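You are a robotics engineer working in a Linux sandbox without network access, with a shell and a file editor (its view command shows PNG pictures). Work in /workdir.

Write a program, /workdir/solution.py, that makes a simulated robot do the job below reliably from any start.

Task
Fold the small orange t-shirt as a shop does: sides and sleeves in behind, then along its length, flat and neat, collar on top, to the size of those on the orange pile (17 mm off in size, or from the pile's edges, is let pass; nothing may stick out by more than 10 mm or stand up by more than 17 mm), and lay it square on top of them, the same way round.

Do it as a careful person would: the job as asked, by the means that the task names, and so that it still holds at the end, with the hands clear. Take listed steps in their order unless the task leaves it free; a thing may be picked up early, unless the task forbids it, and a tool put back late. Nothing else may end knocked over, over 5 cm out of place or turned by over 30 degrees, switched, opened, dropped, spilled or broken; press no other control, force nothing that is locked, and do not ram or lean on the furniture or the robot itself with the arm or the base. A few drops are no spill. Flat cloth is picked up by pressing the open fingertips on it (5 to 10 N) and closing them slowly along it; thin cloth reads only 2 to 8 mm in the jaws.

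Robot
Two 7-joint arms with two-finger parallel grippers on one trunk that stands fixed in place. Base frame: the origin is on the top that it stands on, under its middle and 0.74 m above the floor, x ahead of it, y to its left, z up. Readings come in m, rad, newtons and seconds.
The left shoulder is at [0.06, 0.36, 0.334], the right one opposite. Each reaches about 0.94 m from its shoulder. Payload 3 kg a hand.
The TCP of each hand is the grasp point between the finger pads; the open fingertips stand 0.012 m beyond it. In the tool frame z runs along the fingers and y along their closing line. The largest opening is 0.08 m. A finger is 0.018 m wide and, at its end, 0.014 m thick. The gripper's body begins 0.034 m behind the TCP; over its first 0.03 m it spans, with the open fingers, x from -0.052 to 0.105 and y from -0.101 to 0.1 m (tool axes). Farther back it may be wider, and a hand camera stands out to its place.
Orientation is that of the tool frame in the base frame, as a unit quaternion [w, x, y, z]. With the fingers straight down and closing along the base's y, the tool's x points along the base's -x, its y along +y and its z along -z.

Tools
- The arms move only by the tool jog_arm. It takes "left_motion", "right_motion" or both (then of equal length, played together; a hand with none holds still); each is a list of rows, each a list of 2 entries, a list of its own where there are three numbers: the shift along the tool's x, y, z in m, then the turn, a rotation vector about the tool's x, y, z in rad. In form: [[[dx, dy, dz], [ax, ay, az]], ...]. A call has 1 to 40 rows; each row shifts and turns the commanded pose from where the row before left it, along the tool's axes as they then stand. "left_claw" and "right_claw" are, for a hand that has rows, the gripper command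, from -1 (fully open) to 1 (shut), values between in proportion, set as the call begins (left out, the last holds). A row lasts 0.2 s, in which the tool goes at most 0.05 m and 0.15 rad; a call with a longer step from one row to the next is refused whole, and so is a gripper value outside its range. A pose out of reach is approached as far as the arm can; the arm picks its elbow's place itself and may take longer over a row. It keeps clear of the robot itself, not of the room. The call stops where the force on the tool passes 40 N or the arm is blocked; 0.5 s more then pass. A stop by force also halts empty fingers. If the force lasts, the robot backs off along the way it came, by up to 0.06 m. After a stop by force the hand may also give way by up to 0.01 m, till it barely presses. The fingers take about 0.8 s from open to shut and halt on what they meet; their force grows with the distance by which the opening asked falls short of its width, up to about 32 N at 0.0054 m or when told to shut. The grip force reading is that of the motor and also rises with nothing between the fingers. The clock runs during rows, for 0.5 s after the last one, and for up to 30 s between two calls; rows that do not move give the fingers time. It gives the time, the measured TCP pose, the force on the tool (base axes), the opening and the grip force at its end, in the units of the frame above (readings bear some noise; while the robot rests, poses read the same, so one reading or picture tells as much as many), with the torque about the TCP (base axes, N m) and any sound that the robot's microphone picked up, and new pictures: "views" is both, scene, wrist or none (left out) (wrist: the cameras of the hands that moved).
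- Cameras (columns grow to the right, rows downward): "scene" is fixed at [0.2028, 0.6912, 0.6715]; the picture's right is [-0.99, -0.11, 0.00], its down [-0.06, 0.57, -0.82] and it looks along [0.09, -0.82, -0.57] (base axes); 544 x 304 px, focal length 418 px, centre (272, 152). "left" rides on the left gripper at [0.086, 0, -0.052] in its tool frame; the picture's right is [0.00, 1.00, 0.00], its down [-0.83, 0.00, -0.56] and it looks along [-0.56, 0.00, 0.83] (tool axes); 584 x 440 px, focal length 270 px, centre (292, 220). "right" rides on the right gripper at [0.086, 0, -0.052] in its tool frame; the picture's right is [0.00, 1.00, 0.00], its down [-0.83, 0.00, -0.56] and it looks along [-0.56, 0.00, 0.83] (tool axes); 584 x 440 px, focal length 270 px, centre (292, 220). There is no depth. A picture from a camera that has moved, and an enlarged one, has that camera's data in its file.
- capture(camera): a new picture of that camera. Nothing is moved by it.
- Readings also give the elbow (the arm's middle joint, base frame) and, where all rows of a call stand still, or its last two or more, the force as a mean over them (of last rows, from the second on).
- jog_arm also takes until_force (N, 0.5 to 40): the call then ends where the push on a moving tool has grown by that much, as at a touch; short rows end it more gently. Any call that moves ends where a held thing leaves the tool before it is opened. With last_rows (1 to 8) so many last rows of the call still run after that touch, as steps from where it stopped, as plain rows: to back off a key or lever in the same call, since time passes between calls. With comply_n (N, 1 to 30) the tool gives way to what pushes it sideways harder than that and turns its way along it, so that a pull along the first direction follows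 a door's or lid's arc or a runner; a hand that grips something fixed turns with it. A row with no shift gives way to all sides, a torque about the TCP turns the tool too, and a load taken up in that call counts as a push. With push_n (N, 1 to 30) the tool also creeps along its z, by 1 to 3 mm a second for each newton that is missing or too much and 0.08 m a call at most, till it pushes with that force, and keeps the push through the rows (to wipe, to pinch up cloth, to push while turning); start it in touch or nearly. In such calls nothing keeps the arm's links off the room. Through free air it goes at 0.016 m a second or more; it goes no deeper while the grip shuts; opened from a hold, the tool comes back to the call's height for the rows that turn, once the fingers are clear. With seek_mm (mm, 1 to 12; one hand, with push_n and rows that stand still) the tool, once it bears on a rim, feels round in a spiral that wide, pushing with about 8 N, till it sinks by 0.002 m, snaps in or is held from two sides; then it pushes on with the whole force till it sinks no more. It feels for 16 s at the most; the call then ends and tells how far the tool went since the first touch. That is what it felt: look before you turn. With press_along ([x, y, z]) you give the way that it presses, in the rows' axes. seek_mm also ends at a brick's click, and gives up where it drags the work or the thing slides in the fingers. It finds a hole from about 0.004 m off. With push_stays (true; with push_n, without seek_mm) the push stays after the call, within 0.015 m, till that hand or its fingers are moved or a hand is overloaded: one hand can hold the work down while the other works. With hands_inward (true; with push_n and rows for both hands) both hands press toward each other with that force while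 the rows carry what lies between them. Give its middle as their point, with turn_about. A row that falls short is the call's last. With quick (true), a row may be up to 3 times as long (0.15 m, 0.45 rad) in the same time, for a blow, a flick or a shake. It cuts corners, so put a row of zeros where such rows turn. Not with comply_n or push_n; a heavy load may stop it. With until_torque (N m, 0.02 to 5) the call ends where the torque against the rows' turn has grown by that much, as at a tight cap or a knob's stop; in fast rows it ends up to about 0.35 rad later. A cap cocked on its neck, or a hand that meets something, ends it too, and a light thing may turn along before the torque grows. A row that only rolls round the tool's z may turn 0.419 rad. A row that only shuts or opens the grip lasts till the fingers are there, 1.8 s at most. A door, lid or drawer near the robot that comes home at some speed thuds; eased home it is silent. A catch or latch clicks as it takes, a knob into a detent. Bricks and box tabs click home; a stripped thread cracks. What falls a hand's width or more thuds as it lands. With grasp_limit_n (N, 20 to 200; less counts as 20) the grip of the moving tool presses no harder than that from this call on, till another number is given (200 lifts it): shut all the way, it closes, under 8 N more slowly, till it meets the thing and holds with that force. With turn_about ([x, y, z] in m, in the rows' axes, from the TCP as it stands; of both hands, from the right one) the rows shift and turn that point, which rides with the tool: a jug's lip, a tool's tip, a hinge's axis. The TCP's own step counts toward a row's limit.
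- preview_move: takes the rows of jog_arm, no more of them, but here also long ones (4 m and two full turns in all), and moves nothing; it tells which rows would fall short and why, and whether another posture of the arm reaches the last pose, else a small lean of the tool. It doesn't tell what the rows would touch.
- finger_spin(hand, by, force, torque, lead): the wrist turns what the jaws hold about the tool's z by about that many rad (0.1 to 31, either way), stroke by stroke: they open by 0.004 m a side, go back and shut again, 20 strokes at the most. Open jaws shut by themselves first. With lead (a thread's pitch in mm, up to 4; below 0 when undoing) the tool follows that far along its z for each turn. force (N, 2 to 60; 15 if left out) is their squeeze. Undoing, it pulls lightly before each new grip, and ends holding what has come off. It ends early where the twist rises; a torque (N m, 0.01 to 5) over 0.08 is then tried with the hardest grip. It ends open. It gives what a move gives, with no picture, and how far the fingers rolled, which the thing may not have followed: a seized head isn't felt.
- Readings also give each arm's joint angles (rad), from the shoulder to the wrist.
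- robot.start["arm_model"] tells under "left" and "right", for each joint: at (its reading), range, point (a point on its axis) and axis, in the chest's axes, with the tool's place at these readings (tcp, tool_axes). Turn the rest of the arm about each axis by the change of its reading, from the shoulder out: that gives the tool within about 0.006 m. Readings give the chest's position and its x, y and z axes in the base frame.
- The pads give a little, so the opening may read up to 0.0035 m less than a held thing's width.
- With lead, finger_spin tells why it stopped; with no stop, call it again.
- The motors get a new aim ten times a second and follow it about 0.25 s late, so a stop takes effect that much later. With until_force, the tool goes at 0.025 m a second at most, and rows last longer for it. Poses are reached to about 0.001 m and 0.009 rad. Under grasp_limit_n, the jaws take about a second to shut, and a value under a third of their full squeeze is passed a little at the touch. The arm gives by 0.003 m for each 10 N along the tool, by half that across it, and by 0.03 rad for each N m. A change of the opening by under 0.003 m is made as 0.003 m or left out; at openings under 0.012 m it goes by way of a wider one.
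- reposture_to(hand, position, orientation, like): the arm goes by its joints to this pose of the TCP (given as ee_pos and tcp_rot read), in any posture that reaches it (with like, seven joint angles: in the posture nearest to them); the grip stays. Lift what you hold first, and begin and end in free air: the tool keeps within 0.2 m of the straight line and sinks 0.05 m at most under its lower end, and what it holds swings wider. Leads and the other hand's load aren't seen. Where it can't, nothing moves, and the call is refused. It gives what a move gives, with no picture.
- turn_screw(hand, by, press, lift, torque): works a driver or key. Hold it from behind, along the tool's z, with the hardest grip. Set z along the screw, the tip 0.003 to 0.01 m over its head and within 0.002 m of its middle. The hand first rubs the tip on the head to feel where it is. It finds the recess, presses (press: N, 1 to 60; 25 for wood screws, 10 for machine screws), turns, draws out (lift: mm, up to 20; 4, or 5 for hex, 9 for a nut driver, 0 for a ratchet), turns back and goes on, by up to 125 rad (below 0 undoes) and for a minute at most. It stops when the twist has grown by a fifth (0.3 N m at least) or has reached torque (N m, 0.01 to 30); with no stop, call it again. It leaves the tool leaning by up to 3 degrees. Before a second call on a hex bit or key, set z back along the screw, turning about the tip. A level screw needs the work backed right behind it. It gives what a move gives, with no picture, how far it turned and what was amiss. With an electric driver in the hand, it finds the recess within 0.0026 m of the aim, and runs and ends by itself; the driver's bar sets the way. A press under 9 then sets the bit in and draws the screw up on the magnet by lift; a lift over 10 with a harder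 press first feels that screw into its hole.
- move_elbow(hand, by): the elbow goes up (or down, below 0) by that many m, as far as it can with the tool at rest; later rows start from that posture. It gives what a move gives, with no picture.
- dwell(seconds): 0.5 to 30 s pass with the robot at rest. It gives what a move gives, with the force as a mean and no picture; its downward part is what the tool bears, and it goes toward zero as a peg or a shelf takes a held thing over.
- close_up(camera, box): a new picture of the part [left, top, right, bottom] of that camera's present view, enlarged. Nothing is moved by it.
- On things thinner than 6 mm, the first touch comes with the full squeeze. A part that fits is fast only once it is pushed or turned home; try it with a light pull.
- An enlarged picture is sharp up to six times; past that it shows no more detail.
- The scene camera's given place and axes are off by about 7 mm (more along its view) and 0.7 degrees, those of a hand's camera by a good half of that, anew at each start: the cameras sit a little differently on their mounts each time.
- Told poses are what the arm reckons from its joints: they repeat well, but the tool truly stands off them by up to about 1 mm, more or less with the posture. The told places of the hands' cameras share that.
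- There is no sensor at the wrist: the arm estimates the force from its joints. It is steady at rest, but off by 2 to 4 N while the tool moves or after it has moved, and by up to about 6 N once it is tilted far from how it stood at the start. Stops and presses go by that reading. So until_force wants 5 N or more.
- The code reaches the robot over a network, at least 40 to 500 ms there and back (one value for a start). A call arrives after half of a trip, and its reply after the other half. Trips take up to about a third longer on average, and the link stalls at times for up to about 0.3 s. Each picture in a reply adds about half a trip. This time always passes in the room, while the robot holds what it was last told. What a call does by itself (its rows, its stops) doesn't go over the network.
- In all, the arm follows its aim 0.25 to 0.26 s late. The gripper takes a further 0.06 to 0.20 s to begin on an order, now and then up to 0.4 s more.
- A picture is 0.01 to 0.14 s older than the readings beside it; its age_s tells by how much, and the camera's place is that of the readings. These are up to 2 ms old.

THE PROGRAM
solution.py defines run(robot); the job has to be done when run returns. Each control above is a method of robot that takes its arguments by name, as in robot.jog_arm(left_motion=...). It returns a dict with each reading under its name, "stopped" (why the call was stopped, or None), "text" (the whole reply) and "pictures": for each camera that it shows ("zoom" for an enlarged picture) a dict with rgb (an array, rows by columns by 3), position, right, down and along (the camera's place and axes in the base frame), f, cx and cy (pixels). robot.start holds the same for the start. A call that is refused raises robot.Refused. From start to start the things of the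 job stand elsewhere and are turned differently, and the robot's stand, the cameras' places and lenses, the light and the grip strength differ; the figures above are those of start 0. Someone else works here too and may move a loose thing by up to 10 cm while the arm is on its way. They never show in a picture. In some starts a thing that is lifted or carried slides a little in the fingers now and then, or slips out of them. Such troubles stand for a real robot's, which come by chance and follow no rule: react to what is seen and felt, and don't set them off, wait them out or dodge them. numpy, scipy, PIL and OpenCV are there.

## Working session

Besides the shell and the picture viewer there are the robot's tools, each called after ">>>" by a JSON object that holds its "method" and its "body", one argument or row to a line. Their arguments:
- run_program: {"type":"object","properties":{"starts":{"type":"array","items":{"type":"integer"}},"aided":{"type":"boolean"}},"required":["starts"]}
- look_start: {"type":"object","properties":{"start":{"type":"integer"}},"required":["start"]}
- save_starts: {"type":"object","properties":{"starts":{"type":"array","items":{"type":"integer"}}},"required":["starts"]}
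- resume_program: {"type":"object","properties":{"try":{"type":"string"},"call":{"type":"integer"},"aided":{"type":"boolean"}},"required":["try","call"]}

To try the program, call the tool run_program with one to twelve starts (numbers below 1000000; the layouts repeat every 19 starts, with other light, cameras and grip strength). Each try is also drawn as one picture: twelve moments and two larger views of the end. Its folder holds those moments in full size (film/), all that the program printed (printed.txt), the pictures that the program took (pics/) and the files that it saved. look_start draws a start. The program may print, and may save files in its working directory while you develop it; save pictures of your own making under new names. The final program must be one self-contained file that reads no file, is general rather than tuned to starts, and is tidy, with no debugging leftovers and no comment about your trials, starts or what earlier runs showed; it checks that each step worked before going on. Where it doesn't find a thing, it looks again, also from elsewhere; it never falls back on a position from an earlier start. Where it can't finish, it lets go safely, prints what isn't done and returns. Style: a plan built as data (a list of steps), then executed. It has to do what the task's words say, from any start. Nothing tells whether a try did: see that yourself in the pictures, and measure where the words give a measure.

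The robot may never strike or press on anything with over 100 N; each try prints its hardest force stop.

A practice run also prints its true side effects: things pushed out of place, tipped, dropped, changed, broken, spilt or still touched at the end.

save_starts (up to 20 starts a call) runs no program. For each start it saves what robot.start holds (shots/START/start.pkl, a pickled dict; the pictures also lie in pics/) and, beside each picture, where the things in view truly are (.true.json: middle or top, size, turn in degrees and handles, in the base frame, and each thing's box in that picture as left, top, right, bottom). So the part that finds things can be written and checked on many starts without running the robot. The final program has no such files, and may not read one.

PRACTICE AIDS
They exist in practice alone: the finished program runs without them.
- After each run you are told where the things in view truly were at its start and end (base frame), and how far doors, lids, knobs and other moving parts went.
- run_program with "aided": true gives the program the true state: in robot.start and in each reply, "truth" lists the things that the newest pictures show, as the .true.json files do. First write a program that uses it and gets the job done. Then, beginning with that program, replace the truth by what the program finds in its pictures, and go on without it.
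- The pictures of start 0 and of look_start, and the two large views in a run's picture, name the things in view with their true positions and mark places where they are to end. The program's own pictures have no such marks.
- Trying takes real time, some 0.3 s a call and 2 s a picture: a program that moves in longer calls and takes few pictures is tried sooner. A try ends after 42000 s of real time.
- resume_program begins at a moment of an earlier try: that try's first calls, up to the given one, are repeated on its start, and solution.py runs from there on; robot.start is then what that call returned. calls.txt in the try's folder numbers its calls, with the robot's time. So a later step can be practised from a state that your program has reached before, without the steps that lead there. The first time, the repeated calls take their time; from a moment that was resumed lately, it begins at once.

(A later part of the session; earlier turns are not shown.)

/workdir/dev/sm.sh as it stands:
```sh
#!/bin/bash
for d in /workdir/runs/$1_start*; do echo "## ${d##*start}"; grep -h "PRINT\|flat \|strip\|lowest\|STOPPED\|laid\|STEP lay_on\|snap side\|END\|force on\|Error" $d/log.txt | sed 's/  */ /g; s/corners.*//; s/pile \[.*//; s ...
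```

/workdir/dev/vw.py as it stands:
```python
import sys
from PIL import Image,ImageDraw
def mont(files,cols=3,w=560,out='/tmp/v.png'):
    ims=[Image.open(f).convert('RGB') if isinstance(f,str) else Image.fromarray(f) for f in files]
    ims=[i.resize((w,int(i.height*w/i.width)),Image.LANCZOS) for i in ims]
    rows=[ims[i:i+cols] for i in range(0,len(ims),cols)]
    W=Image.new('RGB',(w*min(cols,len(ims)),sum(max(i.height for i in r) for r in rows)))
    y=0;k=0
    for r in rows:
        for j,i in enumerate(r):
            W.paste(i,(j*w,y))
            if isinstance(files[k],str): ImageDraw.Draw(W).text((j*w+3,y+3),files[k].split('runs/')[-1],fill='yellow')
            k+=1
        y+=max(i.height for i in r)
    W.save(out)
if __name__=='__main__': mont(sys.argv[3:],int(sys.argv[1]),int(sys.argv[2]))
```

>>> {"method": "run_program", "body": {
  "starts": [95,99,100,102,104,107,108,109,110,111,112,113],
  "aided": true
}}

```text
start 95: the program ran to its end; ended at 423 s after 204 calls; force stops 0; side effects: none; picture: runs/058_start95/film.png
truly, at the start (base frame, m): small orange t-shirt middle [0.178, 0.033, 0.022], its own corners (two of the hem, then the upper outer ends) [[0.227, 0.007, 0.003], [0.171, 0.033, 0.002], [0.208, 0.097, 0.001], [0.114, -0.072, 0.002]], the middle of its top edge [0.122, 0.048, 0.002], 22% lying open; folded orange t-shirt middle [0.448, 0.304, 0.037], turned 57.0 degrees; folded orange t-shirt middle [0.432, 0.303, 0.016], turned 54.0 degrees; shirt board middle [0.441, 0.303, 0.003], turned 55.0 degrees
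truly, at the end (base frame, m): small orange t-shirt middle [0.479, 0.313, 0.06], its own corners (two of the hem, then the upper outer ends) [[0.357, 0.342, 0.052], [0.41, 0.4, 0.054], [0.443, 0.285, 0.059], [0.488, 0.358, 0.065]], the middle of its top edge [0.373, 0.352, 0.061], 28% lying open; folded orange t-shirt middle [0.462, 0.32, 0.037], turned 60.0 degrees; folded orange t-shirt middle [0.447, 0.318, 0.016], turned 58.0 degrees; shirt board middle [0.455, 0.318, 0.003], turned 59.0 degrees

start 99: the program ran to its end; ended at 381 s after 189 calls; force stops 0; side effects: none; picture: runs/058_start99/film.png
truly, at the start (base frame, m): small orange t-shirt middle [0.325, 0.08, 0.022], its own corners (two of the hem, then the upper outer ends) [[0.373, 0.051, 0.003], [0.318, 0.08, 0.002], [0.358, 0.142, 0.001], [0.254, -0.021, 0.002]], the middle of its top edge [0.27, 0.098, 0.002], 22% lying open; folded orange t-shirt middle [0.551, 0.309, 0.037], turned 69.0 degrees; folded orange t-shirt middle [0.541, 0.309, 0.016], turned 67.0 degrees; shirt board middle [0.545, 0.306, 0.003], turned 68.0 degrees
truly, at the end (base frame, m): small orange t-shirt middle [0.56, 0.283, 0.061], its own corners (two of the hem, then the upper outer ends) [[0.437, 0.263, 0.049], [0.49, 0.368, 0.049], [0.524, 0.247, 0.058], [0.581, 0.325, 0.07]], the middle of its top edge [0.454, 0.304, 0.049], 26% lying open; folded orange t-shirt middle [0.547, 0.29, 0.037], turned 73.0 degrees; folded orange t-shirt middle [0.54, 0.291, 0.016], turned 70.0 degrees; shirt board middle [0.541, 0.287, 0.003], turned 72.0 degrees

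start 100: the program ran to its end; ended at 409 s after 201 calls; force stops 0; side effects: none; picture: runs/058_start100/film.png
truly, at the start (base frame, m): small orange t-shirt middle [0.418, 0.038, 0.022], its own corners (two of the hem, then the upper outer ends) [[0.462, 0.005, 0.003], [0.41, 0.039, 0.002], [0.456, 0.097, 0.001], [0.338, -0.055, 0.002]], the middle of its top edge [0.365, 0.062, 0.002], 22% lying open; folded orange t-shirt middle [0.731, 0.303, 0.037], turned 66.0 degrees; folded orange t-shirt middle [0.719, 0.302, 0.016], turned 63.0 degrees; shirt board middle [0.724, 0.301, 0.003], turned 64.0 degrees
truly, at the end (base frame, m): small orange t-shirt middle [0.718, 0.312, 0.061], its own corners (two of the hem, then the upper outer ends) [[0.609, 0.302, 0.049], [0.652, 0.366, 0.05], [0.673, 0.273, 0.058], [0.708, 0.366, 0.07]], the middle of its top edge [0.595, 0.323, 0.05], 28% lying open

start 102: the program ran to its end; ended at 415 s after 210 calls; force stops 0; side effects: none; picture: runs/058_start102/film.png
truly, at the start (base frame, m): small orange t-shirt middle [0.294, 0.146, 0.022], its own corners (two of the hem, then the upper outer ends) [[0.35, 0.141, 0.003], [0.288, 0.143, 0.002], [0.298, 0.216, 0.001], [0.274, 0.025, 0.002]], the middle of its top edge [0.237, 0.139, 0.002], 22% lying open; folded orange t-shirt middle [0.537, 0.405, 0.037], turned 27.0 degrees; folded orange t-shirt middle [0.529, 0.41, 0.016], turned 24.0 degrees; shirt board middle [0.531, 0.407, 0.003], turned 26.0 degrees
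truly, at the end (base frame, m): small orange t-shirt middle [0.544, 0.401, 0.061], its own corners (two of the hem, then the upper outer ends) [[0.467, 0.467, 0.053], [0.538, 0.521, 0.049], [0.504, 0.422, 0.053], [0.552, 0.429, 0.068]], the middle of its top edge [0.473, 0.485, 0.053], 27% lying open; folded orange t-shirt middle [0.538, 0.412, 0.037], turned 31.0 degrees; folded orange t-shirt middle [0.531, 0.419, 0.016], turned 29.0 degrees; shirt board middle [0.531, 0.414, 0.003], turned 30.0 degrees

start 104: the program ran to its end; ended at 443 s after 208 calls; force stops 0; side effects: none; picture: runs/058_start104/film.png
truly, at the start (base frame, m): small orange t-shirt middle [0.322, 0.066, 0.022], its own corners (two of the hem, then the upper outer ends) [[0.364, 0.03, 0.003], [0.315, 0.067, 0.002], [0.364, 0.122, 0.001], [0.236, -0.023, 0.002]], the middle of its top edge [0.27, 0.093, 0.002], 22% lying open; folded orange t-shirt middle [0.589, 0.31, 0.037], turned 74.0 degrees; folded orange t-shirt middle [0.582, 0.311, 0.016], turned 71.0 degrees; shirt board middle [0.583, 0.307, 0.003], turned 73.0 degrees
truly, at the end (base frame, m): small orange t-shirt middle [0.613, 0.307, 0.06], its own corners (two of the hem, then the upper outer ends) [[0.493, 0.283, 0.049], [0.509, 0.378, 0.052], [0.578, 0.265, 0.056], [0.633, 0.346, 0.069]], the middle of its top edge [0.505, 0.316, 0.055], 26% lying open; folded orange t-shirt middle [0.594, 0.311, 0.037], turned 79.0 degrees; folded orange t-shirt middle [0.587, 0.311, 0.016], turned 77.0 degrees; shirt board middle [0.588, 0.308, 0.003], turned 78.0 degrees

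start 107: the program ran to its end; ended at 460 s after 206 calls; force stops 0; side effects: none; picture: runs/058_start107/film.png
truly, at the start (base frame, m): small orange t-shirt middle [0.2, 0.043, 0.022], its own corners (two of the hem, then the upper outer ends) [[0.254, 0.033, 0.003], [0.193, 0.041, 0.002], [0.209, 0.113, 0.001], [0.168, -0.076, 0.002]], the middle of its top edge [0.142, 0.041, 0.002], 22% lying open; folded orange t-shirt middle [0.488, 0.31, 0.037], turned 55.0 degrees; folded orange t-shirt middle [0.471, 0.309, 0.016], turned 52.0 degrees; shirt board middle [0.481, 0.309, 0.003], turned 54.0 degrees
truly, at the end (base frame, m): small orange t-shirt middle [0.512, 0.301, 0.062], its own corners (two of the hem, then the upper outer ends) [[0.397, 0.325, 0.049], [0.493, 0.386, 0.054], [0.464, 0.3, 0.061], [0.506, 0.349, 0.079]], the middle of its top edge [0.39, 0.341, 0.05], 28% lying open; folded orange t-shirt middle [0.496, 0.311, 0.037], turned 59.0 degrees; folded orange t-shirt middle [0.48, 0.307, 0.016], turned 58.0 degrees; shirt board middle [0.489, 0.308, 0.003], turned 59.0 degrees

start 108: the program ran to its end; ended at 465 s after 210 calls; force stops 1, the hardest at 40 N; side effects: none; picture: runs/058_start108/film.png
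truly, at the start (base frame, m): small orange t-shirt middle [0.351, 0.061, 0.022], its own corners (two of the hem, then the upper outer ends) [[0.399, 0.032, 0.003], [0.344, 0.061, 0.002], [0.384, 0.123, 0.001], [0.28, -0.04, 0.002]], the middle of its top edge [0.296, 0.079, 0.002], 22% lying open; folded orange t-shirt middle [0.572, 0.166, 0.037], turned 45.0 degrees; folded orange t-shirt middle [0.563, 0.171, 0.016], turned 42.0 degrees; shirt board middle [0.565, 0.166, 0.003], turned 43.0 degrees
truly, at the end (base frame, m): small orange t-shirt middle [0.595, 0.163, 0.059], its own corners (two of the hem, then the upper outer ends) [[0.464, 0.182, 0.054], [0.533, 0.235, 0.056], [0.534, 0.169, 0.056], [0.61, 0.198, 0.063]], the middle of its top edge [0.505, 0.228, 0.049], 28% lying open

start 109: the program ran to its end; ended at 397 s after 200 calls; force stops 0; side effects: none; picture: runs/058_start109/film.png
truly, at the start (base frame, m): small orange t-shirt middle [0.248, 0.156, 0.022], its own corners (two of the hem, then the upper outer ends) [[0.298, 0.132, 0.003], [0.241, 0.155, 0.002], [0.275, 0.22, 0.001], [0.187, 0.049, 0.002]], the middle of its top edge [0.192, 0.169, 0.002], 22% lying open; folded orange t-shirt middle [0.51, 0.29, 0.037], turned 60.0 degrees; folded orange t-shirt middle [0.494, 0.288, 0.016], turned 58.0 degrees; shirt board middle [0.503, 0.289, 0.003], turned 59.0 degrees
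truly, at the end (base frame, m): small orange t-shirt middle [0.529, 0.29, 0.063], its own corners (two of the hem, then the upper outer ends) [[0.418, 0.283, 0.055], [0.481, 0.369, 0.049], [0.468, 0.266, 0.062], [0.535, 0.323, 0.067]], the middle of its top edge [0.417, 0.334, 0.049], 26% lying open; folded orange t-shirt middle [0.517, 0.289, 0.037], turned 65.0 degrees; folded orange t-shirt middle [0.504, 0.289, 0.016], turned 62.0 degrees; shirt board middle [0.51, 0.287, 0.003], turned 64.0 degrees

start 110: the program ran to its end; ended at 376 s after 216 calls; force stops 1, the hardest at 48 N; side effects: kt tee is still touched; picture: runs/058_start110/film.png
truly, at the start (base frame, m): small orange t-shirt middle [0.289, 0.151, 0.022], its own corners (two of the hem, then the upper outer ends) [[0.342, 0.134, 0.003], [0.282, 0.149, 0.002], [0.307, 0.219, 0.001], [0.244, 0.036, 0.002]], the middle of its top edge [0.232, 0.156, 0.002], 22% lying open; folded orange t-shirt middle [0.561, 0.423, 0.037], turned 66.0 degrees; folded orange t-shirt middle [0.549, 0.423, 0.016], turned 63.0 degrees; shirt board middle [0.554, 0.421, 0.003], turned 65.0 degrees
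truly, at the end (base frame, m): small orange t-shirt middle [0.47, 0.096, -0.003], its own corners (two of the hem, then the upper outer ends) [[0.45, -0.005, 0.006], [0.626, 0.072, -0.134], [0.431, -0.058, -0.074], [0.374, 0.288, 0.101]], the middle of its top edge [0.32, 0.07, 0.005], 45% lying open; folded orange t-shirt middle [0.559, 0.446, 0.016], turned 65.0 degrees; folded orange t-shirt middle [0.569, 0.446, 0.037], turned 68.0 degrees; shirt board middle [0.563, 0.443, 0.003], turned 67.0 degrees

start 111: the program ran to its end; ended at 409 s after 200 calls; force stops 0; side effects: none; picture: runs/058_start111/film.png
truly, at the start (base frame, m): small orange t-shirt middle [0.389, 0.03, 0.022], its own corners (two of the hem, then the upper outer ends) [[0.445, 0.028, 0.003], [0.383, 0.026, 0.002], [0.387, 0.1, 0.001], [0.378, -0.093, 0.002]], the middle of its top edge [0.332, 0.019, 0.002], 22% lying open; folded orange t-shirt middle [0.645, 0.24, 0.037], turned 45.0 degrees; folded orange t-shirt middle [0.635, 0.245, 0.016], turned 43.0 degrees; shirt board middle [0.638, 0.24, 0.003], turned 44.0 degrees
truly, at the end (base frame, m): small orange t-shirt middle [0.634, 0.205, 0.059], its own corners (two of the hem, then the upper outer ends) [[0.532, 0.238, 0.056], [0.616, 0.35, 0.053], [0.601, 0.16, 0.063], [0.673, 0.25, 0.061]], the middle of its top edge [0.568, 0.303, 0.051], 27% lying open

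start 112: the program ran to its end; ended at 414 s after 197 calls; force stops 0; side effects: none; picture: runs/058_start112/film.png
truly, at the start (base frame, m): small orange t-shirt middle [0.276, 0.008, 0.022], its own corners (two of the hem, then the upper outer ends) [[0.331, -0.005, 0.003], [0.27, 0.006, 0.002], [0.288, 0.077, 0.001], [0.241, -0.11, 0.002]], the middle of its top edge [0.219, 0.008, 0.002], 22% lying open; folded orange t-shirt middle [0.623, 0.245, 0.037], turned 28.0 degrees; folded orange t-shirt middle [0.616, 0.251, 0.016], turned 25.0 degrees; shirt board middle [0.617, 0.247, 0.003], turned 27.0 degrees
truly, at the end (base frame, m): small orange t-shirt middle [0.612, 0.222, 0.058], its own corners (two of the hem, then the upper outer ends) [[0.478, 0.292, 0.052], [0.614, 0.356, 0.057], [0.579, 0.218, 0.053], [0.652, 0.239, 0.061]], the middle of its top edge [0.562, 0.318, 0.054], 29% lying open; folded orange t-shirt middle [0.606, 0.236, 0.037], turned 27.0 degrees

start 113: the program ran to its end; ended at 506 s after 218 calls; force stops 0; side effects: none; picture: runs/058_start113/film.png
truly, at the start (base frame, m): small orange t-shirt middle [0.213, -0.051, 0.022], its own corners (two of the hem, then the upper outer ends) [[0.262, -0.078, 0.003], [0.206, -0.051, 0.002], [0.243, 0.012, 0.001], [0.147, -0.155, 0.002]], the middle of its top edge [0.157, -0.035, 0.002], 22% lying open; folded orange t-shirt middle [0.422, 0.192, 0.037], turned 57.0 degrees; folded orange t-shirt middle [0.406, 0.19, 0.016], turned 54.0 degrees; shirt board middle [0.415, 0.191, 0.003], turned 56.0 degrees
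truly, at the end (base frame, m): small orange t-shirt middle [0.465, 0.167, 0.06], its own corners (two of the hem, then the upper outer ends) [[0.355, 0.164, 0.05], [0.381, 0.238, 0.054], [0.42, 0.168, 0.056], [0.47, 0.2, 0.064]], the middle of its top edge [0.352, 0.193, 0.051], 27% lying open; folded orange t-shirt middle [0.443, 0.181, 0.037], turned 66.0 degrees; folded orange t-shirt middle [0.431, 0.18, 0.016], turned 63.0 degrees
```

```bash
cd /workdir && dev/sm.sh 058 170 | grep -v "STEP lay_flat\|STEP pat_flat\|END"; python3 dev/e23.py 058_start95 058_start99 058_start100 058_start102 058_start104 && cp /tmp/v.png /tmp/v1.png && python3 dev/e23.py 058_start107 058_start108 058_start109 058_start111 058_start112 058_start113 && cp /tmp/v.png /tmp/v2.png
```

```text
## 100
 lowest [-0.037 -0.031 -0.516] -140
 flat 175.8 [0.006 -0.15] [0.326 -0.242] len 0.429 seam [-0.151 -0.025 0.001] it lies face up
 flat 166.1 [0.008 -0.164] [0.301 -0.24] len 0.435 seam [-0.169 0.071 0.001] 
 strip 183.3 [0.427 0.172]
 strip 186.2 [0.217 0.179]
 strip 271.6 [0.214 0.179]
STEP lay_on_pile call 140 t=288 real 1908 ('l', 0.006) ('r', 0.0073)
 snap side open 0.27 top 0.085 
 laid [0.001 0.008] [0.059 0.004 0.034 -0.001] summit [-0.05 0.024] 0.084 up True 
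 laid [0.001 0.008] [0.06 0.005 0.04 -0.001] summit [0.014 0.016] 0.084 up True 
 laid [0.001 0.009] [0.054 0.004 0.026 -0.001] summit [-0.078 0.038] 0.083 up True 
 snap side open 0.27 top 0.083 
PRINT The shirt lies folded on the pile.
## 102
 lowest [-0.014 -0.047 -0.517] -107
 flat 173.2 [0.002 -0.139] [0.332 -0.241] len 0.423 seam [-0.147 -0.02 0.002] it lies face up
 flat 167.9 [0.014 -0.157] [0.319 -0.237] len 0.438 seam [-0.158 0.014 0.001] 
 strip 180.2 [0.427 0.178]
 strip 184.1 [0.223 0.185]
 strip 270.0 [0.218 0.186]
STEP lay_on_pile call 147 t=290 real 1986 ('l', 0.0065) ('r', 0.0078)
 snap side open 0.27 top 0.084 
 laid [0.002 0.001] [0.013 0.002 0.038 0.006] summit [0.024 0.004] 0.085 up True 
 laid [0.002 0.001] [0.014 0.002 0.041 0.006] summit [-0.054 0.044] 0.082 up True 
 laid [0.002 0.] [0.013 0.003 0.038 0.006] summit [-0.014 -0.024] 0.08 up True 
 snap side open 0.27 top 0.080 
PRINT The shirt lies folded on the pile.
## 104
 lowest [-0.046 -0.026 -0.515] -150
 flat 174.3 [0.003 -0.148] [0.322 -0.245] len 0.429 seam [-0.148 -0.077 0.003] it lies face up
 flat 167.2 [0.007 -0.157] [0.31 -0.235] len 0.438 seam [-0.157 -0. 0.002] 
 strip 180.8 [0.428 0.174]
 strip 183.4 [0.223 0.178]
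 strip 275.0 [0.222 0.179]
STEP lay_on_pile call 147 t=319 real 2211 ('l', 0.0053) ('r', 0.0071)
 snap side open 0.26 top 0.081 
 laid [0.007 -0.004] [-0.002 -0.002 0.067 0.001] summit [-0.02 0.022] 0.086 up True 
 laid [0.006 -0.004] [-0.005 -0.003 0.06 0.] summit [-0.056 0.026] 0.083 up True 
 laid [0.006 -0.004] [-0.001 -0.003 0.06 0.] summit [-0.034 0.024] 0.081 up True 
 snap side open 0.26 top 0.078 
PRINT The shirt lies folded on the pile.
## 107
 lowest [-0.002 -0.05 -0.513] -92
 flat 175.3 [0.006 -0.125] [0.326 -0.247] len 0.423 seam [-0.129 -0.178 0.003] it lies face up
 flat 167.7 [0.022 -0.155] [0.285 -0.213] len 0.434 seam [-0.164 0.126 0.002] 
 strip 178.4 [0.417 0.174]
 strip 179.2 [0.218 0.197]
 strip 272.1 [0.216 0.203]
STEP lay_on_pile call 153 t=348 real 2733 ('l', 0.008) ('r', 0.0067)
 snap side open 0.28 top 0.089 
 laid [0.009 0.002] [0.011 0.01 -0.052 -0.002] summit [-0.006 0.026] 0.09 up True 
 laid [0.01 0.001] [-0.006 0.004 0.017 -0.] summit [0. 0.034] 0.091 up True 
 laid [0.01 0.001] [-0.006 0.004 0.015 -0.] summit [0.002 0.03] 0.086 up True 
 snap side open 0.28 top 0.087 
PRINT The shirt lies folded on the pile.
## 108
 lowest [-0.008 -0.023 -0.521] -109
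 note 56 jog_arm ['stopped in row 1 (left hand): the force on the tool passed its limit at 40 N (the readings are from after the stop); the commanded pose is now the meas
 flat 164.2 [-0.012 -0.062] [0.264 -0.244] len 0.447 seam [-0.074 -0.322 0.002] it lies face up, the fold is crooked, the fold is off its line, the sleeve is not spread
 flat 169.8 [0.015 -0.158] [0.346 -0.245] len 0.441 seam [-0.166 -0.017 0.002] 
 strip 181.2 [0.438 0.181]
 strip 182.2 [0.226 0.186]
 strip 271.0 [0.23 0.187]
STEP lay_on_pile call 149 t=334 real 2350 ('l', 0.0082) ('r', 0.006)
 snap side open 0.28 top 0.076 
 laid [-0.002 0.002] [0.015 -0.002 0.059 0.013] summit [0.052 -0.008] 0.077 up True 
 laid [-0.001 0.002] [0.022 0. 0.057 0.011] summit [0.044 0.002] 0.078 up True 
 laid [-0.001 0.002] [0.024 0. 0.054 0.011] summit [0.038 0.018] 0.077 up True 
 snap side open 0.27 top 0.076 
PRINT The shirt lies folded on the pile.
## 109
 lowest [-0.005 -0.037 -0.519] -98
 flat 173.3 [-0.001 -0.075] [0.301 -0.241] len 0.415 seam [-0.096 -0.258 0.003] it lies face up, the fold is crooked, the fold is off its line
 flat 166.8 [0.028 -0.142] [0.276 -0.225] len 0.431 seam [-0.142 -0.012 0.004] 
 strip 180.3 [0.414 0.162]
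 strip 187.3 [0.211 0.175]
 strip 267.9 [0.21 0.176]
STEP lay_on_pile call 149 t=307 real 2150 ('l', 0.006) ('r', 0.0069)
 snap side open 0.26 top 0.089 
 laid [0.002 0.006] [0.012 -0.005 -0.009 0.002] summit [0.016 0.02] 0.088 up True 
 laid [0.001 0.006] [0.011 -0.004 0.003 0.002] summit [-0.068 0.01] 0.084 up True 
 laid [0.002 0.006] [0.011 -0.005 -0.003 0.003] summit [0.014 0.044] 0.085 up True 
 snap side open 0.26 top 0.086 
PRINT The shirt lies folded on the pile.
## 110
 lowest [0.008 -0.041 -0.517] -79
 note 56 jog_arm ['stopped in row 1 (left hand): the force on the tool passed its limit at 48 N (the readings are from after the stop); the commanded pose is now the meas
 flat 164.1 [-0.005 -0.047] [0.265 -0.236] len 0.424 seam [-0.079 -0.288 0.008] it lies face up, the fold is crooked, the fold is off its line, the sleeve is not spread
 flat 171.9 [0.039 -0.184] [0.314 -0.232] len 0.432 seam [-0.191 0.123 0.002] 
 strip 181.3 [0.43 0.173]
PRINT Could not fold it along its length: the arm was stopped: stopped in row 4 (left hand): the arm was blocked (arm near the other arm); the commanded pose is now the m
 lowest [-0.012 -0.014 -0.351] -131
PRINT Could not take the corner of its hem: the right hand does not hold a sleeve's end.
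 lowest [0.002 -0.006 -0.481] -69
PRINT Could not take the other sleeve: the left hand does not hold the hem's corner.
STOPPED
## 111
 lowest [-0.008 -0.04 -0.517] -101
 flat 168.9 [0. -0.073] [0.291 -0.234] len 0.409 seam [-0.089 -0.285 0.005] it lies face up, its length is off, the fold is crooked, the fold is off its line
 flat 163.4 [-0.01 -0.11] [0.295 -0.25] len 0.439 seam [-0.116 -0.199 0.001] 
 strip 180.0 [0.426 0.176]
 strip 184.0 [0.225 0.177]
 strip 273.0 [0.219 0.179]
STEP lay_on_pile call 149 t=307 real 2073 ('l', 0.0067) ('r', 0.0064)
 snap side open 0.27 top 0.080 
 laid [-0.003 0.] [0.011 0.007 0.068 0.007] summit [-0.018 -0.048] 0.085 up True 
 laid [-0.003 0.] [0.011 0.007 0.067 0.007] summit [-0.032 -0.052] 0.082 up True 
 laid [-0.003 0.] [0.011 0.007 0.068 0.007] summit [0.018 -0.05] 0.082 up True 
 snap side open 0.27 top 0.078 
PRINT The shirt lies folded on the pile.
## 112
 lowest [0.003 -0.035 -0.513] -85
 flat 173.0 [0.004 -0.153] [0.326 -0.248] len 0.428 seam [-0.155 -0.037 0.001] it lies face up
 flat 165.6 [0.001 -0.158] [0.312 -0.239] len 0.435 seam [-0.164 0.035 0.001] 
 strip 180.0 [0.425 0.187]
 strip 183.1 [0.226 0.189]
 strip 273.1 [0.22 0.19]
STEP lay_on_pile call 153 t=323 real 2231 ('l', 0.0077) ('r', 0.008)
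 snap side open 0.29 top 0.078 
 laid [-0.002 -0.001] [0.06 0.02 0.025 0.001] summit [-0.076 0.02] 0.083 up True 
 laid [-0.002 -0.001] [0.019 0.007 0.042 0.004] summit [-0.03 0.038] 0.08 up True 
 snap side open 0.29 top 0.078 
PRINT The shirt lies folded on the pile.
## 113
 lowest [0.024 -0.022 -0.516] -43
 flat 174.8 [0.012 -0.137] [0.341 -0.239] len 0.401 seam [-0.14 -0.143 0.003] it lies face up, its length is off, the sleeve is not spread
 flat 168.6 [0.017 -0.152] [0.301 -0.22] len 0.432 seam [-0.157 0.069 0.001] 
 strip 180.1 [0.423 0.173]
 strip 185.9 [0.218 0.19]
 strip 272.9 [0.216 0.192]
STEP lay_on_pile call 153 t=363 real 2472 ('l', 0.0055) ('r', 0.0046)
 snap side open 0.26 top 0.085 
 laid [0.008 -0.009] [0.034 0.012 0.028 -0.] summit [-0.084 -0.03] 0.087 up True 
 laid [0.008 -0.009] [0.032 0.01 0.028 -0.] summit [-0.084 -0.024] 0.087 up True 
 laid [0.008 -0.009] [0.031 0.009 0.029 -0.] summit [-0.084 -0.03] 0.086 up True 
 snap side open 0.26 top 0.085 
PRINT The shirt lies folded on the pile.
## 95
 note 19 jog_arm ["stopped in row 9 (right hand): the force on the tool changed by as much as was asked; the commanded pose now lies on the row's line, as far along as th
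 lowest [-0.007 -0.035 -0.515] -101
 flat 171.2 [0. -0.118] [0.326 -0.244] len 0.410 seam [-0.128 -0.134 0.003] it lies face up, its length is off, the fold is crooked
 flat 168.6 [0. -0.152] [0.318 -0.234] len 0.432 seam [-0.156 -0.001 0.002] 
 strip 180.3 [0.424 0.186]
 strip 182.5 [0.222 0.194]
 strip 272.5 [0.221 0.196]
STEP lay_on_pile call 153 t=322 real 2315 ('l', 0.009) ('r', 0.0067)
 snap side open 0.28 top 0.080 
 laid [0.003 -0.001] [0.001 0.007 -0.068 0.004] summit [-0.036 0.038] 0.083 up True 
 laid [0.003 -0.001] [-0.001 0.007 -0.054 0.004] summit [-0.084 0.03] 0.084 up True 
 laid [0.002 -0.001] [-0.001 0.007 -0.053 0.004] summit [-0.044 0.034] 0.08 up True 
 snap side open 0.28 top 0.078 
PRINT The shirt lies folded on the pile.
## 99
 lowest [-0.044 -0.033 -0.511] -143
 flat 175.6 [0.006 -0.157] [0.33 -0.245] len 0.430 seam [-0.158 -0.013 0.001] it lies face up
 flat 166.8 [-0. -0.151] [0.312 -0.245] len 0.434 seam [-0.154 -0.034 0.001] 
 strip 179.1 [0.423 0.177]
 strip 182.1 [0.216 0.182]
 strip 273.6 [0.214 0.182]
STEP lay_on_pile call 147 t=299 real 2098 ('l', 0.0075) ('r', 0.0065)
 snap side open 0.26 top 0.083 
 laid [0.002 0.001] [0.022 0. -0.048 -0.003] summit [-0.012 0.024] 0.086 up True 
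 laid [0.002 -0.001] [0.021 0. -0.06 -0.002] summit [0.054 0.014] 0.081 up True 
 snap side open 0.26 top 0.081 
PRINT The shirt lies folded on the pile.
```

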